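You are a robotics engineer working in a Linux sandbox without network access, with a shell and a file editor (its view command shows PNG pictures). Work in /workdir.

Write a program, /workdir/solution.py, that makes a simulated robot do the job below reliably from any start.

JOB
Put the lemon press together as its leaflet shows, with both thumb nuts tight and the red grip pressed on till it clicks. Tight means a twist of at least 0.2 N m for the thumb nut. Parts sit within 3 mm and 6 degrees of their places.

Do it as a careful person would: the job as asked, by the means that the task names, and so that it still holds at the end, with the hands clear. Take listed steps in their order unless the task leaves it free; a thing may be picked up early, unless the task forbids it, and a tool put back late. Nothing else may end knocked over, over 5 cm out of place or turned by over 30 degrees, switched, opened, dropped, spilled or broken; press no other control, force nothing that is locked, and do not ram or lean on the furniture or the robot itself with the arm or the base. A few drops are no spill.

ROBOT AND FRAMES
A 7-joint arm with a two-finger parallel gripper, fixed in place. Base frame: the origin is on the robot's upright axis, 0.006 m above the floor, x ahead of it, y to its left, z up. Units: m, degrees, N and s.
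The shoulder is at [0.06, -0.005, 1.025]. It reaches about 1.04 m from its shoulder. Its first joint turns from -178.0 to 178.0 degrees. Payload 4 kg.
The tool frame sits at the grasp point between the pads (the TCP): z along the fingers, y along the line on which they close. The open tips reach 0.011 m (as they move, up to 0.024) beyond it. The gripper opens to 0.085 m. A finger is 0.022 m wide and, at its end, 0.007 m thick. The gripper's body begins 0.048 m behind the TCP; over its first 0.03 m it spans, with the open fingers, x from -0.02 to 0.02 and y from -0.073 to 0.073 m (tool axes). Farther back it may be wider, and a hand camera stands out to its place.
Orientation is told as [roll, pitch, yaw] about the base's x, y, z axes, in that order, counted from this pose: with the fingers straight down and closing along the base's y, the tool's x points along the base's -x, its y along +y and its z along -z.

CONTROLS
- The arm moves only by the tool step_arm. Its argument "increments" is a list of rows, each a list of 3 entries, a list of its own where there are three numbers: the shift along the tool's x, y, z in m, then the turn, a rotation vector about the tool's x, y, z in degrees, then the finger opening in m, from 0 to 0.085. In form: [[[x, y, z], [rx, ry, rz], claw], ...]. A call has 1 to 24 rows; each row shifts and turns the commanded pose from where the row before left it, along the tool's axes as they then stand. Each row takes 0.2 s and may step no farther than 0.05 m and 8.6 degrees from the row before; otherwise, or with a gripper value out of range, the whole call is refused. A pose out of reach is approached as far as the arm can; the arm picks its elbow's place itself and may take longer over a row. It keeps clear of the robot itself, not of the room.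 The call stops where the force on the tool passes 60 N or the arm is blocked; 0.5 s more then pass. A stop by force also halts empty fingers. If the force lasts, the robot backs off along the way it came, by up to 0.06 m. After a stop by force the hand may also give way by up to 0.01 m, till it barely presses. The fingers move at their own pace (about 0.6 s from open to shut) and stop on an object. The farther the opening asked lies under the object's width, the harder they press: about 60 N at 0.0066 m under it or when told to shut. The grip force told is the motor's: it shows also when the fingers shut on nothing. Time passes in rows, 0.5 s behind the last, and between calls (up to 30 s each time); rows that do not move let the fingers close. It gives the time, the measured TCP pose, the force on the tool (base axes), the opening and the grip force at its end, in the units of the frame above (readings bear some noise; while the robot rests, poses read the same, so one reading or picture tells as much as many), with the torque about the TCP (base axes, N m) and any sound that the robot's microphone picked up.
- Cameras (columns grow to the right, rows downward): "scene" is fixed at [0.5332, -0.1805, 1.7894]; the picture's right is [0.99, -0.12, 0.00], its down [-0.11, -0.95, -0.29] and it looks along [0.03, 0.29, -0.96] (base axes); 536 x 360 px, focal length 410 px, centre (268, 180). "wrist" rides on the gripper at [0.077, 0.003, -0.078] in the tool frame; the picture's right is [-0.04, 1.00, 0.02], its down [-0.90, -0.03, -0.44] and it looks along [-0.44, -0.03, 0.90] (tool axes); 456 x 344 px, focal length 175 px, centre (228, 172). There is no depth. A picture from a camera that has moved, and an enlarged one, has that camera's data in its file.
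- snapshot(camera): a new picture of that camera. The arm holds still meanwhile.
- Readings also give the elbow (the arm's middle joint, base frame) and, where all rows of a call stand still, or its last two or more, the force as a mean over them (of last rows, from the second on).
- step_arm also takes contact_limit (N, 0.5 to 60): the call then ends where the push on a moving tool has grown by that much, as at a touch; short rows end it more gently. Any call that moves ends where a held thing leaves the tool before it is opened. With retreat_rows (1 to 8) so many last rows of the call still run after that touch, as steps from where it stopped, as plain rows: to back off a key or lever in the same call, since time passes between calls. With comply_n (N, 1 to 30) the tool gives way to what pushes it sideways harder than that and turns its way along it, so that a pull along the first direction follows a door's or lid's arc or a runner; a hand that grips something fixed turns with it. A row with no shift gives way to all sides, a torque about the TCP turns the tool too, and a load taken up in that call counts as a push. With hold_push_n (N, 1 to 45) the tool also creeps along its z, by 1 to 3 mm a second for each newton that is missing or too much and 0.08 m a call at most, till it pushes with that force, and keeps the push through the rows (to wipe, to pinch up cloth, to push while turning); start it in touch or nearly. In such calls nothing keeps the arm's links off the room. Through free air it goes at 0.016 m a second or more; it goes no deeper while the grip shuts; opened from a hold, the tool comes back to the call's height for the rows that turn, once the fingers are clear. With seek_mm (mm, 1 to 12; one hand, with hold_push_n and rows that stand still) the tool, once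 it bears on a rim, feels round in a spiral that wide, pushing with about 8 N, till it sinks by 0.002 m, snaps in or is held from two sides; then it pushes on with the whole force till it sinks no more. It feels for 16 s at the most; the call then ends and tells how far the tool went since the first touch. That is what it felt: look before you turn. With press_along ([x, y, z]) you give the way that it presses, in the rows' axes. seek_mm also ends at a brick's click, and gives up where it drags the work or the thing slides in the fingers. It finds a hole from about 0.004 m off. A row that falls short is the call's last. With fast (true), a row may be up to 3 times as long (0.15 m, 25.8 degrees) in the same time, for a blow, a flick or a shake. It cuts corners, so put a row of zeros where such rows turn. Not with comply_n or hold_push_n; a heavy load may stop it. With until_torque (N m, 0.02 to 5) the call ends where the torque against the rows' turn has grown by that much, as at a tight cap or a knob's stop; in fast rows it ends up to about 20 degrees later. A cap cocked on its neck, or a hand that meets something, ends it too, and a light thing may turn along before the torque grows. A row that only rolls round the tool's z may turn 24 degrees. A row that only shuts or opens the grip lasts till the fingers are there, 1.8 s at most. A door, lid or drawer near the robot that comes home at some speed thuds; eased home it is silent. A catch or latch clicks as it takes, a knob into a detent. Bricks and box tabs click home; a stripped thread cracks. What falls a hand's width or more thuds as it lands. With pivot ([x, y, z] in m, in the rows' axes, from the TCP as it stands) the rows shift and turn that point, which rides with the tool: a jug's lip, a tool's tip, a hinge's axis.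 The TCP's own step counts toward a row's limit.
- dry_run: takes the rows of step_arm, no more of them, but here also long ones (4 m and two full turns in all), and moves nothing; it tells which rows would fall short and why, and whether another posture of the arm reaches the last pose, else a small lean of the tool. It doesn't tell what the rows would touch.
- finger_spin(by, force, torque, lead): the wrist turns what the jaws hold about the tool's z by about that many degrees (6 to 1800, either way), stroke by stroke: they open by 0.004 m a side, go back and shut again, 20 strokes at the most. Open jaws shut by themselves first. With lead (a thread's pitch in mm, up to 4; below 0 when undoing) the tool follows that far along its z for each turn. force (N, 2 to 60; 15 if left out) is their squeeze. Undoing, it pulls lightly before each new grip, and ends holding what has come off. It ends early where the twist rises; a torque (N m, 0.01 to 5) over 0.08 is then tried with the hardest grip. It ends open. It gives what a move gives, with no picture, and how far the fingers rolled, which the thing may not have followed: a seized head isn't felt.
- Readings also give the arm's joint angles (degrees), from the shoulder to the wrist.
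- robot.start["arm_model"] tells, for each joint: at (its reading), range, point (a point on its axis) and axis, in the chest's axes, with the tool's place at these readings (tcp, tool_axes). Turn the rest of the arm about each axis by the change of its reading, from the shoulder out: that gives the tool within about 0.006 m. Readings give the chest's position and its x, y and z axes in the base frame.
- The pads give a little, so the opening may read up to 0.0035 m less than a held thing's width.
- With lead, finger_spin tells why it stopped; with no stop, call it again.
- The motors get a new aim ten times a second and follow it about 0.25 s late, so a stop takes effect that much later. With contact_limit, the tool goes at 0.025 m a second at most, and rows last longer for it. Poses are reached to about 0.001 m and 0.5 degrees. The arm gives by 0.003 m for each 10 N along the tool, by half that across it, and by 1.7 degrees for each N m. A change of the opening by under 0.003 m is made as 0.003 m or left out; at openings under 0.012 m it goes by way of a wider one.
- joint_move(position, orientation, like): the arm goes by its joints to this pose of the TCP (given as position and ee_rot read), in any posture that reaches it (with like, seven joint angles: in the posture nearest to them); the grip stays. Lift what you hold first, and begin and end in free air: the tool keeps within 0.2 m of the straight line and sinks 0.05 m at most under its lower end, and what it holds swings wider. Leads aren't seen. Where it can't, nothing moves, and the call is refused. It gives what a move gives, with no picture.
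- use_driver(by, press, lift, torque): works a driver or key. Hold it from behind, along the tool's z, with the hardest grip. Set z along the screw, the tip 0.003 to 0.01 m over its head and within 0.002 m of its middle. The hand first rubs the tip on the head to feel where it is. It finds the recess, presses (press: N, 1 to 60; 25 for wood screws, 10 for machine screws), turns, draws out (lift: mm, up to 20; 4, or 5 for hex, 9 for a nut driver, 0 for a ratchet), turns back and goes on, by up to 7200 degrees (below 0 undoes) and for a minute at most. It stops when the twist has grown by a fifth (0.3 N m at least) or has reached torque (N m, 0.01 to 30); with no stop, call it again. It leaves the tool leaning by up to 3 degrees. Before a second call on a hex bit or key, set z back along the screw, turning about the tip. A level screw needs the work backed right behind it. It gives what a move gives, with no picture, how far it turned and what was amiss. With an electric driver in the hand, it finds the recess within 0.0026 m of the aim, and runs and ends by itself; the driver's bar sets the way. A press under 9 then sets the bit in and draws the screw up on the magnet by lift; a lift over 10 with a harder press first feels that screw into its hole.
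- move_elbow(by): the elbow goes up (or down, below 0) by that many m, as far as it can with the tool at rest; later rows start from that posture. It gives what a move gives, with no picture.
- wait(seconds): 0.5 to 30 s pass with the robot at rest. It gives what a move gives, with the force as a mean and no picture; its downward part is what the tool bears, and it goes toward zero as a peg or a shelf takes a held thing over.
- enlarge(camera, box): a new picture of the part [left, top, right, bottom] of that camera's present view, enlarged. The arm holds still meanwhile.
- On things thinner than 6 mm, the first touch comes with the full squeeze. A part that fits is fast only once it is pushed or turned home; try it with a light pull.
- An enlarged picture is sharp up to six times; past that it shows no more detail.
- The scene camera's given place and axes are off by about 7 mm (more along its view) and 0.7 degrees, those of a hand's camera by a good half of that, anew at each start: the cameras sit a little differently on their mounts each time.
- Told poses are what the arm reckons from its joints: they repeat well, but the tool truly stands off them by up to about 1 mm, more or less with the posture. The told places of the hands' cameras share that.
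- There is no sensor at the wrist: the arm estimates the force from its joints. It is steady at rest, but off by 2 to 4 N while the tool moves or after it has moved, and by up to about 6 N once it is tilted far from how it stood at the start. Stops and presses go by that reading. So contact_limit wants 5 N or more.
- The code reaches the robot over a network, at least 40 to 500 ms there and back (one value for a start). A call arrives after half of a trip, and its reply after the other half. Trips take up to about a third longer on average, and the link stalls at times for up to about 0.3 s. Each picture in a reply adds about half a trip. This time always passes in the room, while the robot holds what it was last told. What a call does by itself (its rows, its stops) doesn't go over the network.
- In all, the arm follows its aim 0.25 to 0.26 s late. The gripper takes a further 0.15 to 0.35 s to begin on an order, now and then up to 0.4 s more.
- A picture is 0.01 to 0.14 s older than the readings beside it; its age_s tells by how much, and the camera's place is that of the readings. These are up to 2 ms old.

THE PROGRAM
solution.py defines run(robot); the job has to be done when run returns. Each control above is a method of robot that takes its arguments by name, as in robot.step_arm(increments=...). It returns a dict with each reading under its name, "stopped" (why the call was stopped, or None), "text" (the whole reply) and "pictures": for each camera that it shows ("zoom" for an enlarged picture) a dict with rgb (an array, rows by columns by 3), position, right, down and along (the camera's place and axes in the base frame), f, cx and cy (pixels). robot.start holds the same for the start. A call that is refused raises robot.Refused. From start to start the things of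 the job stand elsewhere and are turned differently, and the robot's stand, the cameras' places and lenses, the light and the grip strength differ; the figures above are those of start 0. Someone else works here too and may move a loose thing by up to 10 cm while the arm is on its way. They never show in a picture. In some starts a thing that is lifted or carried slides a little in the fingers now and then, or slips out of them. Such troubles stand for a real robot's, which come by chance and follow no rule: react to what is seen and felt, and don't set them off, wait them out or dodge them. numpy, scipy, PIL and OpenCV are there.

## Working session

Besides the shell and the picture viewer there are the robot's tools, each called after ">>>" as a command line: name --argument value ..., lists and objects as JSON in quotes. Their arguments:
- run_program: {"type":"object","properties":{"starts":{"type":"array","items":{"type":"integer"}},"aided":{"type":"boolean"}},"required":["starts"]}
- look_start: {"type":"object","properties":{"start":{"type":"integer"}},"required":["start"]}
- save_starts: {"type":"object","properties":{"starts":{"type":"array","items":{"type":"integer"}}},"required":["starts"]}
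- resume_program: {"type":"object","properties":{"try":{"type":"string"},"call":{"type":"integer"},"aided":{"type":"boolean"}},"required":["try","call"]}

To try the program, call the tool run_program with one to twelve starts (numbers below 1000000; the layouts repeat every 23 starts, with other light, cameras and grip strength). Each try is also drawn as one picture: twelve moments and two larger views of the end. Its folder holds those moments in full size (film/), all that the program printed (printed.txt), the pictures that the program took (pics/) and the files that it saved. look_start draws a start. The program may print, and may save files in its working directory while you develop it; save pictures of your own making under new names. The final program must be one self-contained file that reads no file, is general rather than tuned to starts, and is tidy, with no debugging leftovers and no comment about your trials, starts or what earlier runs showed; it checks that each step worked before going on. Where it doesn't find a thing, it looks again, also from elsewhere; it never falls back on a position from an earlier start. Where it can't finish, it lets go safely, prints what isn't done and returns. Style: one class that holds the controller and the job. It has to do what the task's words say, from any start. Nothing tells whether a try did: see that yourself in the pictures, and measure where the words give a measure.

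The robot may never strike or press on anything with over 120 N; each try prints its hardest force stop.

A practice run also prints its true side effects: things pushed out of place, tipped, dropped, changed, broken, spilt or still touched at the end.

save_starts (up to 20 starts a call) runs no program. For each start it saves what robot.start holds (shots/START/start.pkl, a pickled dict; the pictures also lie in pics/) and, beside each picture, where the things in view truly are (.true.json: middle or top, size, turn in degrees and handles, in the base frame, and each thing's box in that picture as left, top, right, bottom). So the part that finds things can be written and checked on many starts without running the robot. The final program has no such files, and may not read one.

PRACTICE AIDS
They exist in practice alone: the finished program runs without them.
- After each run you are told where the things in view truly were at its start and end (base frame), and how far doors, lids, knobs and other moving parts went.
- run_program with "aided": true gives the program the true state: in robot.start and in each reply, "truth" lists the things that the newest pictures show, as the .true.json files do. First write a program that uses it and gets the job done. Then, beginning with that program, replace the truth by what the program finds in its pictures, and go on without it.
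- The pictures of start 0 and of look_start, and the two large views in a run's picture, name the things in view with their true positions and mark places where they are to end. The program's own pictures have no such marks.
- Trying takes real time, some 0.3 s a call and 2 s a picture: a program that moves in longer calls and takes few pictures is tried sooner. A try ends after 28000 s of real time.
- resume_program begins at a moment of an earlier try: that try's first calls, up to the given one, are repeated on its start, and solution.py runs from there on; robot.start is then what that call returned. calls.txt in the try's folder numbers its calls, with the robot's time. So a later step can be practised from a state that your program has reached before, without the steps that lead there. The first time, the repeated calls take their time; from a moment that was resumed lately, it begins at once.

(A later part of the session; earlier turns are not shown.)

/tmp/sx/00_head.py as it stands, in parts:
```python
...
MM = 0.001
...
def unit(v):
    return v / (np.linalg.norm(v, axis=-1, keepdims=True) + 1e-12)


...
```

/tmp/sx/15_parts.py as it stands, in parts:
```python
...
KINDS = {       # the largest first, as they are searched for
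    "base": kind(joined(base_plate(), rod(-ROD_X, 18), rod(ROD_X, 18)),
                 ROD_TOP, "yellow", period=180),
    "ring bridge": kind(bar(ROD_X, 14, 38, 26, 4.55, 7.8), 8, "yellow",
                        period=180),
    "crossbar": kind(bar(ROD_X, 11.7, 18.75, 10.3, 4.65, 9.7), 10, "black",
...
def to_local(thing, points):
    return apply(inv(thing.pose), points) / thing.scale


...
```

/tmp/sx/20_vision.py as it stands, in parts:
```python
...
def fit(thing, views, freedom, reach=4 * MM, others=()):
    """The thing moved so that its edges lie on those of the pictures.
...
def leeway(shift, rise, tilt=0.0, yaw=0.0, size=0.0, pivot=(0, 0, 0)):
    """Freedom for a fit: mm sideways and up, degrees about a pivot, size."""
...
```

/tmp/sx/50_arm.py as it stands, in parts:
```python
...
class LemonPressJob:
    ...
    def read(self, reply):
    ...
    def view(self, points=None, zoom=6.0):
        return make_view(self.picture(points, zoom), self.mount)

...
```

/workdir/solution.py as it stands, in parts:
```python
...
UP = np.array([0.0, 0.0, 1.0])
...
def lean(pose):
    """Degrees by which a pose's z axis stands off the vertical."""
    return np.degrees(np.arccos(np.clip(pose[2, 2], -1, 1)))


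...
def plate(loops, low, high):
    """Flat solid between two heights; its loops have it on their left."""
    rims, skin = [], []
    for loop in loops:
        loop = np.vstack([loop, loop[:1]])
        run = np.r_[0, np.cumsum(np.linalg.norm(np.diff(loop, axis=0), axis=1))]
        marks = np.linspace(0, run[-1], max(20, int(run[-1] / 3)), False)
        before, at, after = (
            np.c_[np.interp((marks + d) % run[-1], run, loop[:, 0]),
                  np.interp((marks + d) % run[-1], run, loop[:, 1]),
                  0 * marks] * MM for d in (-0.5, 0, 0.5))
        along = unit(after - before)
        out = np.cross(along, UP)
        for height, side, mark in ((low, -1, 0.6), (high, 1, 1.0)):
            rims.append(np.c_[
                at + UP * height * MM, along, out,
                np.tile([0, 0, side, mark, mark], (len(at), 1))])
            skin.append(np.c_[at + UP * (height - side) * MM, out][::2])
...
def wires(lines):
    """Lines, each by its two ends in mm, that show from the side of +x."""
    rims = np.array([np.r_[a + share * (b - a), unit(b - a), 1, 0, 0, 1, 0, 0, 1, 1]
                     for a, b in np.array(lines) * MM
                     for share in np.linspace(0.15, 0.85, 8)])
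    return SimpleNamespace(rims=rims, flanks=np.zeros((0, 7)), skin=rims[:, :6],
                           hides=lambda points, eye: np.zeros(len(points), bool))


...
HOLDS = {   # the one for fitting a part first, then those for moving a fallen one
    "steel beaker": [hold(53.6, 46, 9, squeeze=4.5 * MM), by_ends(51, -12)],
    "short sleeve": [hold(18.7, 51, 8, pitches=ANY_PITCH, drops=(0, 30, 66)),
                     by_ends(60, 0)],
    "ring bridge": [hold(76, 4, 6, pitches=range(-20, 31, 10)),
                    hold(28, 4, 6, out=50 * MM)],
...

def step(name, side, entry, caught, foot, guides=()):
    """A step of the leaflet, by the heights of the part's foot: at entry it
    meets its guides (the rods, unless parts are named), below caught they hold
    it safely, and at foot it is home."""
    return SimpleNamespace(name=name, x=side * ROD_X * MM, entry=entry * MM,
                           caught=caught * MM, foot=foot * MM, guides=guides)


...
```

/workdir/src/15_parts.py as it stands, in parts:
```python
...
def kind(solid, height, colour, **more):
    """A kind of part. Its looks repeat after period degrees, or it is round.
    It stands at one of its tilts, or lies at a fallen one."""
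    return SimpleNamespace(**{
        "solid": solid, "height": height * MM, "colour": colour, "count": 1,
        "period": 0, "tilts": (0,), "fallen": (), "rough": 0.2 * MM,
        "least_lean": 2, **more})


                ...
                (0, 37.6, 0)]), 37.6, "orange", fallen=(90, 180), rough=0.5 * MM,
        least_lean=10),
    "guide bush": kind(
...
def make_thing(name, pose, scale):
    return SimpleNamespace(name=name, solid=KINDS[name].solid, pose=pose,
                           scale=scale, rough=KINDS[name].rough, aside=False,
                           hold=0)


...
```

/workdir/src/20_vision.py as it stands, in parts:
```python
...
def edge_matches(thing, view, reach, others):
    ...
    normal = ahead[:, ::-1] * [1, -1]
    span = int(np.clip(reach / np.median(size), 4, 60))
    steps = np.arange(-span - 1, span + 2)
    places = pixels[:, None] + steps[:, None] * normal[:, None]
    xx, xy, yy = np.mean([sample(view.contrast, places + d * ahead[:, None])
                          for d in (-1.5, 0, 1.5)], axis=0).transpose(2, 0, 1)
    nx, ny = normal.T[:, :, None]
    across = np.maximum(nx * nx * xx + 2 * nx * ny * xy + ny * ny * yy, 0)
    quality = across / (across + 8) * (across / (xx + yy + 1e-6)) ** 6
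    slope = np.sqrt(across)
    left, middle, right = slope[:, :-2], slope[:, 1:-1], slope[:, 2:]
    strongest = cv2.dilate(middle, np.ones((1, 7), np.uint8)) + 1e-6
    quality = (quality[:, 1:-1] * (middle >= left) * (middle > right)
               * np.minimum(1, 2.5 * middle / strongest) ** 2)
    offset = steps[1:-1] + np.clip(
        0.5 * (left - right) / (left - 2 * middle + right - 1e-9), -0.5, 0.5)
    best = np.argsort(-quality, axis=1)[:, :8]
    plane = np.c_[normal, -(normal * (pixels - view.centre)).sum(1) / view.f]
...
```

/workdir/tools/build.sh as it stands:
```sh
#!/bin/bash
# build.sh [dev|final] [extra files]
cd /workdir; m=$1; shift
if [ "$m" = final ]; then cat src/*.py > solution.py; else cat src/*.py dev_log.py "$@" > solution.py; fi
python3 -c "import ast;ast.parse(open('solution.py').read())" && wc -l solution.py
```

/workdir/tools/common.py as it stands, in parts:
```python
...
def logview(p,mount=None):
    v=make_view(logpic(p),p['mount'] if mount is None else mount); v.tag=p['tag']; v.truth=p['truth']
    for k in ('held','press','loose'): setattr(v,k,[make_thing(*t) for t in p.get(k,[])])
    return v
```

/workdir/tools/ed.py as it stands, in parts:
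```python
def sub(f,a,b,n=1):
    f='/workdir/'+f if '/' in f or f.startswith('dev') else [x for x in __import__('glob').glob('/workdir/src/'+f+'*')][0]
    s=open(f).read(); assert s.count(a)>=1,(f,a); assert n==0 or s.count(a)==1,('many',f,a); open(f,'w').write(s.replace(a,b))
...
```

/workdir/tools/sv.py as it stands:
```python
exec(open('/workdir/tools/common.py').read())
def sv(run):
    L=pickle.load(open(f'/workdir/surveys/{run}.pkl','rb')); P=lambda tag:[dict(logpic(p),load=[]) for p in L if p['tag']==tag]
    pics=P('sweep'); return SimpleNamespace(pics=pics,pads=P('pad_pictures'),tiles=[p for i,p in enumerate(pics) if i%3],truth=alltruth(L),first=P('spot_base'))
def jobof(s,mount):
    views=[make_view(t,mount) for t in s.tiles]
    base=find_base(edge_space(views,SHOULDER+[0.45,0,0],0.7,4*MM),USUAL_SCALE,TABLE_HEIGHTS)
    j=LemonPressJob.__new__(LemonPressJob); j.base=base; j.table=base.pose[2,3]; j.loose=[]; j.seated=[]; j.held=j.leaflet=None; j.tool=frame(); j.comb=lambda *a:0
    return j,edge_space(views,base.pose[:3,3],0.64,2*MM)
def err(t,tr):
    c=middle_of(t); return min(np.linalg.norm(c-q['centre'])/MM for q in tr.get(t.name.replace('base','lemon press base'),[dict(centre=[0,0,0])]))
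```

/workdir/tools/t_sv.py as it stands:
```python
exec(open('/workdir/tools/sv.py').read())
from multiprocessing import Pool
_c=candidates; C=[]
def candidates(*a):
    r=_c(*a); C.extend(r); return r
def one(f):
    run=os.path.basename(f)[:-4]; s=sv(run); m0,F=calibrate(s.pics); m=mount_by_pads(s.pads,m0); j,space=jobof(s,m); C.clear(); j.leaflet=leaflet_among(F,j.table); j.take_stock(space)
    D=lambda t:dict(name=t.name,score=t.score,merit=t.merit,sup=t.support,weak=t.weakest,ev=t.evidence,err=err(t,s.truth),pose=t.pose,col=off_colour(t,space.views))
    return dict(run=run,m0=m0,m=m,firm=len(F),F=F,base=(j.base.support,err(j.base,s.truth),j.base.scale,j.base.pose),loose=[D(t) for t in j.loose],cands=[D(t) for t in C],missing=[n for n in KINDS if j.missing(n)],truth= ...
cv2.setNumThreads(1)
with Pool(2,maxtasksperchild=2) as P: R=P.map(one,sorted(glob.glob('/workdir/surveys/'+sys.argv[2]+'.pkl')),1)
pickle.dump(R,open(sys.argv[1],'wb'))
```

```bash
cd /workdir && cat > /tmp/c3.py <<'E'
exec(open('/workdir/tools/common.py').read())
C=pickle.load(open('/tmp/cones.pkl','rb')); d={}
for run,i,p in C:
    c=np.array(p['truth']['reamer cone'][0]['centre']); d.setdefault(p['tag'],[]).append(np.linalg.norm(c-p['position'])/p['f']/MM)
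for k,v in d.items(): print(k,np.min(v).round(3),np.median(v).round(3),np.max(v).round(3))
E
python3 /tmp/c3.py; sed -n 95,154p src/22_calibrate.py; cat tools/ed.py
```

```text
cone inspect 0.174 0.189 0.221
cone sight_loose 0.161 0.182 0.215
cone sight_held 0.166 0.197 0.214
cone check_seat 0.159 0.185 0.208
        trust = ((worst[track] < limit) + 1e-6) / np.sqrt(
            1 + (miss ** 2).sum((1, 2)) / (0.25 * limit) ** 2)
    firm = (worst < 1.5) & (np.trace(doubt, axis1=1, axis2=2) < (6 * MM) ** 2)
    return error[0], points[firm]


def mount_by_pads(pictures, mount):
    """The mount's error, refined at close range by the open fingers' pads."""
    lines = np.array(
        [[(x, y, -26.3), (x, y, 7.85)]
         for x, y in ((-11, 42.5), (11, 42.5), (11, 43.95), (11, 49.05))]
        + [[(11, 43.5, z), (11, 49, z)] for z in (-26.3, 7.85)]
        + [[(-x, 42.5, z), (x, 42.5, z)] for x, z in ((11, -26.3), (6, 11))])
    pads = SimpleNamespace(solid=wires([*lines, *lines * [1, -1, 1]]), scale=1,
                           rough=0.15 * MM)
    # In the tool's own frame, with the hand's bulk out of the way.
    views = [altered(carried(make_view(picture, mount), frame()), tool=frame(-UP))
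             for picture in pictures]
    eye, axes = views[0].eye, views[0].axes
    pivot = eye + 0.4 * axes[2]     # at the table's distance the mount is right
    pads = best_fit([swung(altered(pads, pose=frame(2 * MM * z * UP)),
                           spin(np.radians([x, y, 0]) / 3), pivot)
                     for x, y, z in itertools.product((-1, 0, 1), repeat=3)],
                    views, leeway(0, 2, 0.5, pivot=pivot))
    if pads.support < SEEN:
        return mount
    return mount + np.r_[axes @ rotvec(pads.pose[:3, :3]),
                         axes @ (apply(inv(pads.pose), eye) - eye)]


def leaflet_among(features, table):
    """The slanted sheet that most features above the table lie on, as a thing."""
    high = features[features[:, 2] > table + 0.03]
    if len(high) < 20:
        return None
    a, b, c = high[np.random.default_rng(0).integers(len(high), size=(3, 400))]
    normals = unit(np.cross(b - a, c - a))
    near = abs(high @ normals.T - (a * normals).sum(1)) < 4 * MM
    steep = np.linalg.norm(normals * LEVEL, axis=1) > 0.5
    points = high[near[:, (near.sum(0) * steep).argmax()]]
    points = points[cKDTree(points).query(points, 4)[0][:, 3] < 0.07]
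    if len(points) < 15:
        return None
    normal = np.linalg.svd(points - points.mean(0), False)[2][2]
    normal *= np.sign(normal[2])
    across = unit(np.cross(UP, normal))
    pose = frame(points.mean(0), np.c_[across, np.cross(normal, across), normal])
    x, y, _ = apply(inv(pose), points).T / MM
    left, right, top = x.min() - 30, x.max() + 30, y.max() + 80
    foot = (table - pose[2, 3]) / pose[2, 1] / MM
    sheet = np.array([[left, foot], [right, foot], [right, top], [left, top]])
    return SimpleNamespace(solid=plate([sheet / 3], 0, 1), pose=pose, scale=3)


def printed(leaflet, thing):
    """Whether a find lies in or behind the leaflet, as one of its pictures does."""
    return bool(leaflet) and leaflet.solid.hides(
        to_local(leaflet, skin_of(thing)), UP).mean() > 0.25


def sub(f,a,b,n=1):
    f='/workdir/'+f if '/' in f or f.startswith('dev') else [x for x in __import__('glob').glob('/workdir/src/'+f+'*')][0]
    s=open(f).read(); assert s.count(a)>=1,(f,a); assert n==0 or s.count(a)==1,('many',f,a); open(f,'w').write(s.replace(a,b))
def cut(f,a,b,new):
    f=[x for x in __import__('glob').glob('/workdir/src/'+f+'*')][0]
    s=open(f).read(); i=s.index(a); j=s.index(b,i+1) if b else len(s); open(f,'w').write(s[:i]+new+s[j:])
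```

```bash
cd /workdir && sed -n 60,113p src/00_head.py; sed -n 1,95p src/22_calibrate.py; cat src/30_hand.py src/50_arm.py src/90_run.py
```

```text
def rotvec(axes):
    return Rotation.from_matrix(axes).as_rotvec()


def swing(a, b):
    """Rotation vector of the shortest turn of direction a onto b."""
    axis = np.cross(a, b)
    size = np.linalg.norm(axis)
    if size < 1e-9:
        axis = np.cross(a, np.roll(a, 1))
    return unit(axis) * np.arctan2(size, np.dot(a, b))


def frame(position=(0, 0, 0), axes=None):
    pose = np.eye(4)
    pose[:3, 3] = position
    if axes is not None:
        pose[:3, :3] = axes
    return pose


def shifted(pose, by):
    return frame(pose[:3, 3] + by, pose[:3, :3])


def apply(pose, points):
    return np.asarray(points) @ pose[:3, :3].T + pose[:3, 3]


def at_height(pose, height):
    return shifted(pose, UP * (height - pose[2, 3]))


def apart(a, b):
    """Level distance between two poses."""
    return np.linalg.norm((a - b)[:2, 3])


def angle_between(a, b):
    return np.degrees(np.arccos(np.clip((np.sum(a[:3, :3] * b[:3, :3]) - 1) / 2,
                                        -1, 1)))


def lean(pose):
    """Degrees by which a pose's z axis stands off the vertical."""
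    return np.degrees(np.arccos(np.clip(pose[2, 2], -1, 1)))


def bearing(v):
    return np.degrees(np.arctan2(v[1], v[0]))


def feature_tracks(views):
    """Features seen in three views or more: view, pixel and track of each."""
    sift = cv2.SIFT_create(900, contrastThreshold=0.015,
                           enable_precise_upscale=True)
    pixels, rays, looks = [], [], []
    for view in views:
        grey = cv2.cvtColor(view.rgb, cv2.COLOR_RGB2GRAY)
        grey = cv2.convertScaleAbs(grey, alpha=220 / np.percentile(grey + 1.0, 99))
        keys, look = sift.detectAndCompute(grey, None)
        pixels.append(np.array([key.pt for key in keys]).reshape(-1, 2))
        looks.append(unit(np.sqrt(look)) if keys else np.zeros((0, 128)))
        rays.append(ray_of(view, pixels[-1]))
    first = np.cumsum([0] + [len(p) for p in pixels])
    links = [np.zeros((0, 2), int)]
    for i, j in itertools.combinations(range(len(views)), 2):
        baseline = views[j].eye - views[i].eye
        if np.linalg.norm(baseline) < 0.01 or min(len(rays[i]), len(rays[j])) < 5:
            continue
        likeness = looks[i] @ looks[j].T
        a, b = np.arange(len(likeness)), likeness.argmax(1)
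        best = likeness[a, b]
        likeness[a, b] = 0
        normal = np.cross(rays[i], rays[j][b])
        depth = ((np.cross(baseline, rays[j][b]) * normal).sum(1)
                 / ((normal ** 2).sum(1) + 1e-12))
        height = views[i].eye[2] + depth * rays[i][:, 2]
        good = ((1 - best < 0.55 * (1 - likeness.max(1))) & (depth > 0.14)
                & (abs(unit(normal) @ baseline) < 0.015)
                & (height > WORK_HEIGHTS[0]) & (height < WORK_HEIGHTS[1]))
        links.append(np.c_[a + first[i], b + first[j]][good])
    links = np.vstack(links)
    graph = coo_matrix((np.ones(len(links)), links.T), (first[-1],) * 2)
    track = connected_components(graph, directed=False)[1]
    keep = np.bincount(track)[track] >= 3
    source = np.repeat(np.arange(len(views)), np.diff(first))
    return source[keep], np.vstack(pixels)[keep], track[keep]


def calibrate(pictures):
    """The error of the camera's mount, and the places of the features seen.

    A bundle adjustment, in which each stop of the arm may be a little off too.
    """
    views = [make_view(picture, np.zeros(6)) for picture in pictures]
    source, pixels, track = feature_tracks(views)
    eyes, axes, focal, centre = (
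        np.array([getattr(view, name) for view in views])[source]
        for name in ("eye", "axes", "f", "centre"))
    stop = np.unique(eyes.round(3), axis=0, return_inverse=True)[1].ravel() + 1
    track = np.unique(track, return_inverse=True)[1]
    seen = (pixels - centre) / focal[:, None]
    prior = np.vstack([np.repeat([7, 4], 3)]
                      + [np.repeat([0.7, 0.3], 3)] * stop.max()) * MM
    error = np.zeros_like(prior)
    trust = np.ones(len(track))
    rows = np.arange(len(track))
    by_track = coo_matrix((trust, (track, rows))).tocsr()

    def summed(terms):
        total = by_track @ (terms.reshape(len(track), -1) * trust[:, None])
        return total.reshape(-1, *terms.shape[1:])

    for limit in (30, 15, 8, 5, 3, 2, 1.5, 1.5, 1.5, 1.5):
        total = error[0] + error[stop]
        eye = eyes + np.einsum("ni,nij->nj", total[:, 3:], axes)
        look = spin(total[:, :3]) @ axes
        points = np.zeros((track.max() + 1, 3))
        shown, depth = seen, np.ones(len(track))
        for step in range(4):
            slope = (np.eye(3)[:2] - shown[..., None] * UP) * (focal / depth)[:, None, None]
            miss = (((shown - seen) * focal[:, None])[..., None] if step
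                    else -slope @ look @ eye[..., None])
            by_point = slope @ look
            doubt = inv(summed(by_point.mT @ by_point) + 1e-9 * np.eye(3))
            points -= (doubt @ summed(by_point.mT @ miss))[..., 0]
            local = np.einsum("nij,nj->ni", look, points[track] - eye)
            depth = np.clip(local[:, 2], 0.1, 2)
            shown = np.clip(local[:, :2] / depth[:, None], -3, 3)
        worst = np.zeros(len(points))
        np.maximum.at(worst, track, np.where(
            abs(depth - 0.65) < 0.5, np.linalg.norm(miss, axis=(1, 2)), np.inf))
        by_error = np.zeros((len(track), len(error), 6, 2))
        by_error[rows, stop] = by_error[:, 0] = np.concatenate(
            [np.cross(local[:, None], slope), -slope], 2).transpose(0, 2, 1)
        by_error = by_error.reshape(len(track), -1, 2)
        mixed = summed(by_error @ by_point)
        weighted, over = by_error * trust[:, None, None], ([0, 2], [0, 2])
        stiffness = (np.tensordot(weighted, by_error, over)
                     - np.tensordot(mixed @ doubt, mixed, over))
        hold = (0.2 * limit / prior.ravel()) ** 2
        if limit < 30:
            error -= np.linalg.solve(
                stiffness + np.diag(hold), hold * error.ravel()
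                + (weighted @ miss).sum((0, 2))).reshape(-1, 6)
        trust = ((worst[track] < limit) + 1e-6) / np.sqrt(
# -------------------------------------------------------------------- hand

def tip_reach(opening):
    """How far the finger tips stand beyond the TCP."""
    return np.sqrt(0.05715 ** 2 - (opening / 2 - 0.0052) ** 2) - 0.0323


def finger_boxes(opening):
    """Low and high corners of boxes round the fingers, in the tool frame."""
    gap, tip = opening / 2 / MM, tip_reach(opening) / MM
    boxes = np.array([
        [[-11, gap, tip - 38], [11, gap + 7.5, tip]],
        [[-11, gap + 6, tip - 45], [11, gap + 15, tip - 14]],
        [[-19, gap + 6, tip - 75], [19, gap + 32, tip - 38]]])
    mirrored = np.sort(boxes * [1, -1, 1], axis=1)
    return np.vstack([boxes, mirrored]) * MM


OPEN = 0.085
RELEASE = 5 * MM    # by this much the fingers open beyond a part to let it go
DOWN = np.diag([-1.0, 1.0, -1.0])
SHOULDER = np.array([0.06, -0.005, 1.025])
UPPER_ARM, FOREARM, WRIST_BACK = 0.4208, 0.3144, 0.3095
WRIST_RANGE = (0.245, 0.729)
SHARPEST_BEND = np.cos(np.radians(112))     # of the tool against the forearm
WRIST_SWING = 125   # degrees of the last joint, either way, that a stroke uses
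BODY_BOXES = MM * np.array([
    [[-20, -62, -95], [20, 62, -48]],       # knuckles
    [[-38, -26, -145], [38, 26, -80]],      # round housing, as a cross
    [[-26, -38, -145], [26, 38, -80]],
    [[-62, -19, -130], [-30, 19, -88]],     # plug
    [[30, -8, -110], [75, 8, -82]],         # camera bracket
    [[62, -19, -110], [104, 19, -70]],      # camera
    [[35, -48, -185], [74, 48, -140]],      # the arm's own sensor head
    [[-42, -42, -270], [42, 42, -140]],     # wrist
    [[-60, -60, -360], [60, 60, -260]]])
FOREARM_BOX = MM * np.array([[[-50, -50, -50], [50, 50, 250]]])


def hand_axes(heading, pitch=0.0):
    """Tool axes with the camera toward heading; pitch swings it over the TCP."""
    return turn("z", heading + 180) @ DOWN @ turn("y", pitch)


def wrist_of(pose):
    """Place of the wrist's centre, from the shoulder."""
    return pose[:3, 3] - WRIST_BACK * pose[:3, 2] - SHOULDER


def posture(pose):
    """A tool pose's slant as a rotation vector, and its camera's heading.

    The heading lies within half a turn of the arm's own, as the last joint does.
    """
    slant = swing(-UP, pose[:3, 2])
    arm = bearing(wrist_of(pose))
    return slant, arm + wrap(bearing(spin(-slant) @ pose[:3, 0]) - arm)


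def between(start, goal, pace=0.045):
    """Poses on the way to goal, each at most one row from the last."""
    (slant, heading), (end_slant, end_heading) = posture(start), posture(goal)
    way = goal[:3, 3] - start[:3, 3]
    degrees = (abs(end_heading - heading)
               + np.degrees(np.linalg.norm(end_slant - slant)))
    count = int(max(np.linalg.norm(way) / pace, degrees / 8.4)) + 1
    return [frame(start[:3, 3] + share * way,
                  spin(slant + share * (end_slant - slant))
                  @ hand_axes(heading + share * (end_heading - heading)))
            for share in np.arange(1, count + 1) / count]


def thinned(poses):
    """The poses after the first, without those that one row can pass over."""
    kept = [poses[0]]
    for pose, after in zip(poses[1:], poses[2:]):
        here, row = inv(kept[-1]) @ pose, inv(kept[-1]) @ after
        if (np.linalg.norm(row[:3, 3]) > 0.042
                or angle_between(kept[-1], after) > 8.5
                or np.linalg.norm(np.cross(here[:3, 3], unit(row[:3, 3]))) > MM):
            kept.append(pose)
    return kept[1:] + poses[-1:]


def forearm_of(pose):
    """The way that the forearm points, with the elbow up."""
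    wrist = wrist_of(pose)
    span = np.linalg.norm(wrist)
    cos = (span ** 2 + FOREARM ** 2 - UPPER_ARM ** 2) / (2 * span * FOREARM)
    under = unit(wrist * wrist[2] / span ** 2 - UP)
    return wrist / span * cos + under * np.sqrt(max(1 - cos ** 2, 0))


def in_reach(pose):
    wrist = wrist_of(pose)
    return (WRIST_RANGE[0] < np.linalg.norm(wrist) < WRIST_RANGE[1]
            and pose[2, 2] < -0.15
            and forearm_of(pose) @ pose[:3, 2] > SHARPEST_BEND
            and abs(posture(pose)[1] - bearing(wrist)) < 160)


def within_reach(pose):
    """The pose, shifted level and stood up by as much as the arm needs."""
    for _ in range(20):
        wrist = wrist_of(pose)
        limits = np.sqrt(np.maximum(np.square(WRIST_RANGE) - wrist[2] ** 2, 0.04))
        out = np.linalg.norm(wrist[:2])
        pose = shifted(pose, unit(wrist * LEVEL) * (np.clip(out, *limits) - out))
        if forearm_of(pose) @ pose[:3, 2] > SHARPEST_BEND:
            break
        pose[:3, :3] = spin(-0.08 * posture(pose)[0]) @ pose[:3, :3]
    return pose


def shadow(pose, boxes, points, margin):
    """How far near points lie outside each face of the space above each box.

    Gives that for the upright faces and the lower ones, and the latter's slopes.
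    """
    sides = np.cross(pose[:3, :3].T, UP)
    sides = unit(sides[np.linalg.norm(sides, axis=1) > 0.01])
    under = -pose[:3, :3].T * np.copysign(1, pose[2, :3, None])
    normals = np.vstack([sides, -sides, under])
    faces = (boxes[..., None] * (normals @ pose[:3, :3]).T).max(1).sum(1)
    depth = normals @ points.T - normals @ pose[:3, 3:]
    near = (depth[:-3] < faces.max(0)[:-3, None] + margin).all(0)
    outside = np.subtract(depth.compress(near, 1)[:, None], faces.T[..., None],
                          order="C", dtype=np.float32)
    return outside[:-3].max(0), outside[-3:], abs(under[:, 2, None, None]) + 1e-9


def clearances(pose, boxes, points, most=0.03):
    """The room that each box has from the points on its way down to a pose."""
    points = points[points[:, 2] > lowest(pose, boxes) - most]
    aside, below, _ = shadow(pose, boxes, points, most)
    return np.maximum(aside, below.max(0)).min(1, initial=most)


def headroom(pose, boxes, points, margin):
    """How far the boxes must rise to pass over the points by the margin."""
    points = points[points[:, 2] > lowest(pose, boxes) - margin]
    aside, below, slope = shadow(pose, boxes, points, margin)
    return ((margin - below) / slope).min(0)[aside < margin].max(initial=0)


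def lowest(pose, boxes):
    return pose[2, 3] + (boxes * pose[2, :3]).min(1).sum(1).min()


def grasp_of(part, heading, pitch):
    """The tool's pose in the frame of a part that it holds."""
    how = hold_of(part)
    axes = (turn("z", heading + 90) @ turn("x", 90) @ hand_axes(pitch)
            if how.endwise else hand_axes(heading, pitch))
    corner = 5.2 * MM * np.sin(np.radians(-2 * pitch)) * (how.bite < 7 * MM)
    ahead = [how.out + corner, 0, tip_reach(how.width * part.scale) - how.bite]
    return frame(UP * how.height * part.scale - axes @ ahead, axes)


def polar_pose(azimuth, radius, height, heading, pitch):
    place = SHOULDER * LEVEL + turn("z", azimuth) @ [radius, 0, height]
    return frame(place, hand_axes(azimuth + heading, pitch))


# --------------------------------------------------------------------- job

class LemonPressJob:
    """Controller of the arm and its camera, and the assembly done with them.

    A RuntimeError is a setback, after which the step is tried again from how
    things then stand. A TimeoutError ends the job.
    """

    def __init__(self, robot):
        self.robot = robot
        self.sounds = ""
        self.knocks = 0
        self.twists = []        # the wrist's readings while a nut is turned
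        self.claw = OPEN        # the opening that the fingers are told to hold
        self.read(robot.start)
        self.aim = self.tool    # the pose that the arm is told to hold
        self.lens = dict(robot.start["pictures"]["wrist"], tool=self.tool,
                         opening=OPEN, load=[])
        self.set_mount(np.zeros(6))
        self.table = WORK_HEIGHTS[0]
        self.base = self.leaflet = self.spots = None
        self.loose, self.seated = [], []
        self.held = None        # its pose is told in the tool frame
        self.strayed = None     # a part that isn't where it last was
        self.looks = {name: [] for name in KINDS}   # where each was looked for
        self.balked = []        # poses of the tool that failed in this step

    # ------------------------------------------------------------- the arm

    def read(self, reply):
        axes = Rotation.from_euler("xyz", reply["ee_rot"], degrees=True)
        self.tool = frame(reply["position"], axes.as_matrix() @ DOWN)
        self.opening = reply["opening"]
        *_, self.swivel, bend, self.wrist = reply["joint angles"]
        self.contorted = abs(self.swivel) > 90 and bend < -30
        self.stopped = reply.get("stopped") or ""
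        self.gripping = "left the tool" not in self.stopped and (
            reply["grasp_force"] > 4 or self.opening > self.claw + 2.5 * MM)
        self.sounds += reply.get("heard") or ""
        self.reply = reply

    def row_to(self, pose):
        """The row from the aim to a pose, as finely as the arm takes it."""
        row = inv(self.aim) @ pose
        shift, angles = row[:3, 3].round(4), np.degrees(rotvec(row[:3, :3])).round(2)
        self.aim = self.aim @ frame(shift, spin(np.radians(angles)))
        return [shift.tolist(), angles.tolist(), self.claw]

    def follow(self, poses, **how):
        """Runs one row for each pose; tells whether the arm got there."""
        for first in range(0, len(poses), 24):
            rows = [self.row_to(pose) for pose in poses[first:first + 24]]
            self.read(self.robot.step_arm(increments=rows, **how))
            short = (self.stopped or angle_between(self.aim, self.tool) > 4
                     or np.linalg.norm((self.aim - self.tool)[:3, 3]) > 0.01)
            if short:
                self.aim = (at_height(self.aim, self.tool[2, 3])
                            if "contact_limit" in how else self.tool)
            if self.held and not self.gripping:
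                self.strayed, self.held = self.in_hand()[0], None
                raise RuntimeError("it slipped out of the fingers")
            if "passed its limit" in self.stopped:
                self.knocks += 1
                if self.knocks > 1:
                    raise TimeoutError("the hand keeps meeting something unseen")
            if short:
                return False
        return True

    def move(self, goal, pace=0.045, **how):
        return self.follow(between(self.aim, goal, pace), **how)

    def trim(self):
        """In free air: takes what the tool stands off its aim into account."""
        error = inv(self.aim) @ self.tool
        gain = 0.5 if np.linalg.norm(error[:3, 3]) < 1.3 * MM else 0.85
        self.aim = self.aim @ frame(gain * error[:3, 3],
                                    spin(gain * rotvec(error[:3, :3])))

    def settle(self, goal, tolerance):
        """Brings the measured pose of the TCP, or of a held part, to the goal."""
        point = self.held.pose if self.held else frame()
        for _ in range(4):
            self.move(goal, 0.01)
            error = ((self.tool - goal) @ point)[:3, 3]
            require(np.linalg.norm(error) < 4 * MM, "the hand is held back")
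            if np.hypot(*error[:2]) < tolerance:
                break
            self.trim()

    def descend(self, by, pace, limit):
        """Goes straight down, unless it meets something; tells how far short."""
        goal = self.tool[2, 3] - by
        while by > 0.5 * MM:
            self.move(shifted(self.aim, -UP * by), pace, contact_limit=limit)
            short = self.tool[2, 3] - goal
            if short < 1.5 * MM:
                return short
            if self.tool[2, 3] - self.aim[2, 3] > 1.5 * MM:
                self.move(at_height(self.aim, self.tool[2, 3] - 0.5 * MM))
            if by - short < 2 * MM:
                return short
            by = short
        return 0

    def set_claw(self, opening):
        self.claw = float(np.clip(opening, 0, OPEN))
        self.follow([self.aim])

    def roll(self, by, pace=22, lead=0.0, **how):
        """Rolls the tool about its own axis, going along it by lead each turn."""
        angles = np.linspace(0, by, int(abs(by) / pace) + 2)[1:]
        self.follow([self.aim @ frame(UP * lead * angle / 360, turn("z", angle))
                     for angle in angles], **how)

    def unwind(self):
        """Rises over all things and brings the joints well within their ranges.

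        A wrist that is bent backward gets there by way of being nearly straight.
        """
        for _ in range(3):
            self.rise(WORK_HEIGHTS[1] + 0.1)
            if self.tool[2, 3] > WORK_HEIGHTS[1] + 0.08:
                break
            self.roll(self.wrist / 2)
        azimuth = bearing(wrist_of(self.tool))
        pose = polar_pose(azimuth, 0.62, WORK_HEIGHTS[1] + 0.1, 0, 48)
        wrists = [(np.copysign(170, self.swivel), -28)] * self.contorted + [(0, 28)]
        for swivel, bend in wrists if self.tool[2, 3] > WORK_HEIGHTS[1] else []:
            axes = Rotation.from_matrix(pose[:3, :3] @ turn("z", swivel) @ DOWN)
            with contextlib.suppress(self.robot.Refused):
                self.read(self.robot.joint_move(
                    position=pose[:3, 3].tolist(),
                    orientation=axes.as_euler("xyz", degrees=True).tolist(),
                    like=[azimuth, 13, 0, 90, swivel, bend, 0]))
                self.aim = self.tool
        self.roll(self.wrist)

    # ---------------------------------------------------------- the camera

    def set_mount(self, mount):
        self.mount = mount
        self.sample_view = make_view(self.lens, mount)

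    def view_from(self, tool):
        """The camera's data as they would be with the tool at this pose."""
        return altered(carried(self.sample_view, tool), opening=self.opening,
                       load=self.in_hand(tool))

    def picture(self, points=None, zoom=6.0):
        """A picture from the hand, enlarged round the points that are given."""
        if points is None:
            picture = self.robot.snapshot(camera="wrist")["pictures"]["wrist"]
        else:
            pixels = project(self.view_from(self.tool), np.atleast_2d(points))[0]
            middle = np.array([self.lens["cx"], self.lens["cy"]])
            low, high = np.clip([pixels.min(0), pixels.max(0)], 0, 2 * middle)
            share = ((0.6 * (high - low) + 5) / middle).max()
            half = middle * np.clip(share, 1 / zoom, 0.95)
            spot = np.clip((low + high) / 2, half, 2 * middle - half)
            box = np.r_[spot - half, spot + half].tolist()
            reply = self.robot.enlarge(camera="wrist", box=box)
            picture = reply["pictures"]["zoom"]
        self.tool = (camera_pose(picture) @ inv(camera_pose(self.lens))
                     @ self.lens["tool"])
        return dict(picture, tool=self.tool, opening=self.opening,
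                    load=self.in_hand())

    def view(self, points=None, zoom=6.0):
        return make_view(self.picture(points, zoom), self.mount)

    # ------------------------------------------------------ keeping clear

    def press(self):
        return [self.base] + self.seated

    def in_hand(self, tool=None):
        """The held part, if any, as it stands in the base frame."""
        tool = self.tool if tool is None else tool
        return [altered(part, pose=tool @ part.pose)
                for part in [self.held] if part]

    def neighbours(self, part):
        return [thing for thing in self.press() + self.loose
                if thing is not part and apart(thing.pose, part.pose) < 0.2]

    def obstacles(self, but=None):
        things = self.press() + self.loose + [self.leaflet, self.strayed]
        return np.vstack([np.zeros((0, 3))] + [skin_of(thing) for thing in things
                                               if thing and thing is not but])

    def clear_height(self, pose, points, margin):
        """The least height of the TCP at which hand and load pass over all."""
        boxes = [BODY_BOXES, finger_boxes(self.opening), finger_boxes(self.claw)]
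        if self.held:
            skin = skin_of(self.held)
            boxes.append([[skin.min(0), skin.max(0)]])
        boxes = np.vstack(boxes)
        return pose[2, 3] + max(headroom(pose, boxes, points, margin),
                                self.table + PEG + margin - lowest(pose, boxes))

    def clear(self, pose, margin=0.014):
        """The nearest pose above this one that is in reach and in free air."""
        points = self.obstacles()
        for _ in range(3):
            height = self.clear_height(pose, points, margin)
            pose = within_reach(at_height(pose, height))
        return pose

    def way_to(self, goal):
        """Poses that lead up, over whatever is in the way, and down to the goal."""
        points = self.obstacles()
        way = [self.aim] + between(self.aim, goal, 0.02)
        if self.held:       # a load is carried low and raised late
            way = [at_height(pose, min(pose[2, 3], max(
                self.aim[2, 3], goal[2, 3] - 1.2 * apart(pose, goal)))) for pose in way]
        margin = 0.025 if len(way) > 8 else 0.01
        for _ in range(2):
            need = [self.clear_height(pose, points, margin) for pose in way]
            need = np.max([need, np.r_[need[1:], 0], np.r_[0, need[:-1]]], 0)
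            need = np.minimum(np.maximum.accumulate(need),
                              np.maximum.accumulate(need[::-1])[::-1])
            way = [within_reach(at_height(*pair)) for pair in zip(way, need)]
        poses = [self.aim]
        for pose in way + [goal]:
            poses += between(poses[-1], pose, 0.02)
        return thinned(poses) + [goal] * STILL_ROWS

    def travel(self, goal):
        there = self.follow(self.way_to(goal))
        if self.contorted or not (there or self.stopped):   # a joint is at its end
            self.unwind()
            there = self.follow(self.way_to(goal))
        if not there:
            self.balked.append(goal)
            raise RuntimeError("the arm was stopped on its way")
        self.raise_elbow()
        self.trim()

    def raise_elbow(self):
        """Undoes the elbow's sinking to one side in the course of long moves."""
        top = SHOULDER + wrist_of(self.aim) - FOREARM * forearm_of(self.aim)
        sunk = top[2] - self.reply["elbow"][2]
        if sunk > 0.07:
            with contextlib.suppress(self.robot.Refused):
                self.robot.move_elbow(by=round(sunk - 0.01, 3))
                self.follow([self.aim])

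    def rise(self, height=0.0):
        """Goes straight up to a height, and at least to above the press."""
        height = max(self.aim[2, 3], self.table + 0.28, height)
        self.follow([within_reach(pose) for pose in
                     between(self.aim, at_height(self.aim, height), 0.02)])
        self.trim()

    def unease(self, pose, openings, points):
        """The cost of working at a pose; infinite where the hand has no room."""
        over_table = lowest(pose, BODY_BOXES) - self.table
        if over_table < BOARD + 3 * MM:
            return np.inf
        fingers = np.vstack([finger_boxes(opening) for opening in openings])
        slim = fingers[:, 1, 0] < 0.015
        shafts = fingers[slim] - [[0, 0, 0], [0, 0, 7 * MM]]
        room = clearances(pose, np.vstack(
            [fingers[slim], shafts, fingers[~slim], BODY_BOXES]), points) / MM
        tips, shaft, body = map(min, np.split(room, [slim.sum(), 2 * slim.sum()]))
        wrist = wrist_of(pose)
        forearm = frame(SHOULDER + wrist, spin(swing(UP, -forearm_of(pose))))
        if tips < 0.3 or body < 4 or clearances(forearm, FOREARM_BOX, points) < 0:
            return np.inf
        slant, heading = posture(pose)
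        alike = sum((pose[:3, 1] @ other[:3, 1]) ** 6 for other in self.balked
                    if apart(pose, other) < 0.06)
        return (12 * np.exp(-shaft / 2.5) + 20 * np.exp(-body / 6) + 10 * alike
                + 3 * np.exp(-tips) + 4 * slant @ slant + 8 * (over_table < PEG)
                + 0.1 * max(abs(heading - bearing(wrist)) - 110, 0)
                + 60 * max(np.linalg.norm(wrist) - 0.68, 0))

def run(robot):
    LemonPressJob(robot).work()
```

```bash
cd /workdir && cat > /tmp/e.py <<'E'
exec(open('/workdir/tools/ed.py').read())
sub('20','''    quality = across / (across + 8) * (across / (xx + yy + 1e-6)) ** 6
''','''    wavy = (thing.flutes > 7.5 * np.median(size)    # so they look end-on, from near
            and abs(unit(to_local(thing, view.eye))[2]) > 0.93)
    aligned = (across / (xx + yy + 1e-6)) ** (1 if wavy else 6)
    quality = across / (across + 8) * aligned
''')
sub('15','''        "least_lean": 2, **more})''','''        "flutes": 0, "least_lean": 2, **more})''')
sub('15','''        least_lean=10),''','''        flutes=2 * MM, least_lean=10),''')
sub('15','''                           scale=scale, rough=KINDS[name].rough, aside=False,
                           hold=0)''','''                           scale=scale, rough=KINDS[name].rough,
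                           flutes=KINDS[name].flutes, aside=False, hold=0)''')
sub('22','''rough=0.15 * MM)''','''rough=0.15 * MM, flutes=0)''')
E
python3 /tmp/e.py; awk 'length>88{print FILENAME": "FNR": "$0}' src/*.py; awk 'length>79' src/*.py | wc -l
cat > /tmp/c2.py <<'E'
exec(open('/workdir/tools/common.py').read())
C=pickle.load(open('/tmp/cones.pkl','rb'))
for run,i,p in C:
    if 'sight' not in p['tag'] or '165' not in run: continue
    v=logview(p); c=[t for t in v.held+v.loose if t.name=='reamer cone']
    if c: print(i,round(fit(c[0],[v],leeway(1.5,.7),3*MM).support,2),end='; ')
E
python3 /tmp/c2.py
cat > /tmp/unused.py <<'E'
import ast,glob,re,collections
s=''.join(open(f).read() for f in sorted(glob.glob('/workdir/src/*.py'))); t=ast.parse(s)
names=set()
for n in ast.walk(t):
    if isinstance(n,ast.FunctionDef): names.add(n.name)
    if isinstance(n,(ast.Import,ast.ImportFrom)): names|={a.asname or a.name for a in n.names}
for n in t.body:
    if isinstance(n,ast.Assign): names|={x.id for x in ast.walk(n.targets[0]) if isinstance(x,ast.Name)}
use=collections.Counter([n.id for n in ast.walk(t) if isinstance(n,ast.Name) and isinstance(n.ctx,ast.Load)]+[n.attr for n in ast.walk(t) if isinstance(n,ast.Attribute) and isinstance(n.ctx,ast.Load)])
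print('\nunused',[n for n in names if not use[n]])
print('attrs',{n.attr for n in ast.walk(t) if isinstance(n,ast.Attribute) and isinstance(n.ctx,ast.Store) and not use[n.attr]})
import builtins
for f in ast.walk(t):
    if isinstance(f,ast.FunctionDef):
        st={n.id for n in ast.walk(f) if isinstance(n,ast.Name) and isinstance(n.ctx,ast.Store)}|{a.arg for a in ast.walk(f) if isinstance(a,ast.arg)}
        ld={n.id for n in ast.walk(f) if isinstance(n,ast.Name) and isinstance(n.ctx,ast.Load)}
        if st-ld-{'_'}: print(f.name,'unused',st-ld-{'_'})
for f in [x for x in t.body if isinstance(x,ast.FunctionDef)]+[m for c in t.body if isinstance(c,ast.ClassDef) for m in c.body if isinstance(m,ast.FunctionDef)]:
    st={n.id for n in ast.walk(f) if isinstance(n,ast.Name) and isinstance(n.ctx,ast.Store)}|{a.arg for a in ast.walk(f) if isinstance(a,ast.arg)}
    ld={n.id for n in ast.walk(f) if isinstance(n,ast.Name) and isinstance(n.ctx,ast.Load)}
    u=ld-st-names-set(dir(builtins))-{'LemonPressJob'}
    if u: print(f.name,'UNDEFINED',u)
    if st&{x.name for x in t.body if isinstance(x,ast.FunctionDef)}: print(f.name,'shadows',st&{x.name for x in t.body if isinstance(x,ast.FunctionDef)})
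meth={m.name for c in t.body if isinstance(c,ast.ClassDef) for m in c.body if isinstance(m,ast.FunctionDef)}
sa={n.attr for n in ast.walk(t) if isinstance(n,ast.Attribute) and isinstance(n.value,ast.Name) and n.value.id=='self' and isinstance(n.ctx,ast.Store)}
print('self undefined',{n.attr for n in ast.walk(t) if isinstance(n,ast.Attribute) and isinstance(n.value,ast.Name) and n.value.id=='self'}-meth-sa)
E
cp /tmp/unused.py tools/unused.py; python3 tools/unused.py
```

```text
src/22_calibrate.py: 70:             slope = (np.eye(3)[:2] - shown[..., None] * UP) * (focal / depth)[:, None, None]
src/60_work.py: 101:         last, part.hold = part.hold, int(fallen) * (part.hold + 1) % len(HOLDS[part.name])
src/60_work.py: 375:         if np.hypot(*off[:2]) > 5 * MM or off[2] > spare + 3 * MM or lean(found.pose) > 6:
148
121 0.43; 136 0.59; 137 0.43; 152 0.59; 153 0.41; 168 0.6; 169 0.4; 298 0.59; 299 0.46; 300 0.42; 303 0.52; 304 0.59; 305 0.63; 310 0.67; 312 0.6; 
unused ['__init__']
attrs set()
wires unused {'eye'}
plate shadows {'run'}
fit shadows {'step'}
calibrate shadows {'step', 'hold'}
seat_of shadows {'step'}
choose shadows {'step'}
fetch shadows {'step'}
guides_of shadows {'step'}
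sight_seat shadows {'step'}
insert shadows {'step'}
put shadows {'step'}
check_seat shadows {'step'}
advance shadows {'step'}
carry_out UNDEFINED {'setback'}
carry_out shadows {'step'}
work UNDEFINED {'reason'}
work shadows {'step'}
self undefined set()
```

```bash
cd /workdir && cat > /tmp/e.py <<'E'
exec(open('/workdir/tools/ed.py').read())
sub('22','''        for step in range(4):
            slope = (np.eye(3)[:2] - shown[..., None] * UP) * (focal / depth)[:, None, None]
            miss = (((shown - seen) * focal[:, None])[..., None] if step
''','''        for refining in range(4):
            slope = np.eye(3)[:2] - shown[..., None] * UP
            slope *= (focal / depth)[:, None, None]
            miss = (((shown - seen) * focal[:, None])[..., None] if refining
''')
sub('22','''        hold = (0.2 * limit''','''        pull = (0.2 * limit''')
sub('22','np.diag(hold), hold * error','np.diag(pull), pull * error')
sub('22','def feature_tracks(views):','''# ------------------------------------------------------------- calibration

def feature_tracks(views):''')
sub('60','''        last, part.hold = part.hold, int(fallen) * (part.hold + 1) % len(HOLDS[part.name])
''','''        last = part.hold
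        part.hold = (last + 1) % len(HOLDS[part.name]) if fallen else 0
''')
sub('60','''        if np.hypot(*off[:2]) > 5 * MM or off[2] > spare + 3 * MM or lean(found.pose) > 6:
''','''        if (np.hypot(*off[:2]) > 5 * MM or off[2] > spare + 3 * MM
                or lean(found.pose) > 6):
''')
sub('10','''        run = np.r_[0, np.cumsum(np.linalg.norm(np.diff(loop, axis=0), axis=1))]
        marks = np.linspace(0, run[-1], max(20, int(run[-1] / 3)), False)
        before, at, after = (
            np.c_[np.interp((marks + d) % run[-1], run, loop[:, 0]),
                  np.interp((marks + d) % run[-1], run, loop[:, 1]),''','''        way = np.r_[0, np.cumsum(np.linalg.norm(np.diff(loop, axis=0), axis=1))]
        marks = np.linspace(0, way[-1], max(20, int(way[-1] / 3)), False)
        before, at, after = (
            np.c_[np.interp((marks + d) % way[-1], way, loop[:, 0]),
                  np.interp((marks + d) % way[-1], way, loop[:, 1]),''')
sub('15','    step("','    make_step("',0)
sub('15','def step(','def make_step(')
sub('10','hides=lambda points, eye: np.zeros(len(points), bool))','hides=lambda points, _: np.zeros(len(points), bool))')
E
python3 /tmp/e.py; python3 tools/unused.py; awk 'length>88{print FILENAME": "FNR": "$0}' src/*.py; tools/build.sh final; grep -n -B3 -A2 "^# ----\|^    # ----" solution.py | grep -c . ; python3 - <<'E'
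import re
s=open('/workdir/solution.py').read()
print([m.start() and s[:m.start()].count('\n') for m in re.finditer(r'\n\n\n\n',s)], [s[:m.start()].count('\n') for m in re.finditer(r'[^\n-]\n\ndef ',s)], s[-80:])
E
time python3 tools/t_sv.py /tmp/x.pkl '035_14[04]' | tail -5; python3 tools/sv_rep.py /tmp/x.pkl | tail
```

```text
unused ['run', '__init__']
attrs set()
carry_out UNDEFINED {'setback'}
work UNDEFINED {'reason'}
self undefined set()
2269 solution.py
118
[] [37, 113, 491, 677, 1098] eps))
        self.withdraw()


def run(robot):
    LemonPressJob(robot).work()

ring bridge    2 merit true [0.54 0.55] false [ 0.04  0.02 -0.05] | score [0.61 0.64] [0.23 0.23 0.22] | mean [0.58 0.59] [0.13 0.11 0.09]
pip strainer   2 merit true [0.54 0.58] false [ 0.15 -0.04 -0.07] | score [0.22 0.48] [0.23 0.23 0.21] | mean [0.38 0.53] [0.18 0.09 0.08]
domed plunger  2 merit true [0.26 0.37] false [0.11 0.1  0.09] | score [0.24 0.35] [0.19 0.19 0.19] | mean [0.25 0.36] [0.15 0.14 0.13]
short sleeve   4 merit true [0.26 0.3  0.42] false [ 0.1   0.05 -0.01] | score [0.32 0.37 0.4 ] [0.29 0.28 0.26] | mean [0.31 0.33 0.41] [0.17 0.15 0.11]
steel beaker   2 merit true [0.42 0.52] false [0.1  0.1  0.07] | score [0.62 0.66] [0.47 0.32 0.3 ] | mean [0.52 0.59] [0.18 0.16 0.16]
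long sleeve    4 merit true [0.17 0.2  0.23] false [ 0.17  0.08 -0.03] | score [0.31 0.37 0.37] [0.3  0.27 0.26] | mean [0.27 0.27 0.31] [0.22 0.16 0.11]
guide bush     2 merit true [0.37 0.4 ] false [-0.1  -0.11 -0.22] | score [0.37 0.53] [0.37 0.35 0.32] | mean [0.39 0.45] [0.07 0.06 0.05]
crossbar       2 merit true [0.4  0.44] false [-0.14 -0.16 -0.16] | score [0.44 0.46] [0.28 0.28 0.28] | mean [0.43 0.44] [0.07 0.06 0.05]
reamer cone    2 merit true [0.54 0.65] false [0.13 0.11 0.06] | score [0.44 0.53] [0.34 0.32 0.32] | mean [0.49 0.59] [0.22 0.21 0.17]
palm grip      2 merit true [0.49 0.61] false [0.23 0.23 0.22] | score [0.36 0.55] [0.54 0.53 0.5 ] | mean [0.42 0.58] [0.37 0.37 0.37]
real	0m24.749s
user	0m45.481s
sys	0m0.899s
```

```bash
cd /workdir && rm -rf /tmp/src_037; cp -r src /tmp/src_037; tools/build.sh final; df -h /workdir | tail -1; du -sh runs
```

```text
2269 solution.py
/dev/vda        252G   17G   65G  21% /
14G	runs
```

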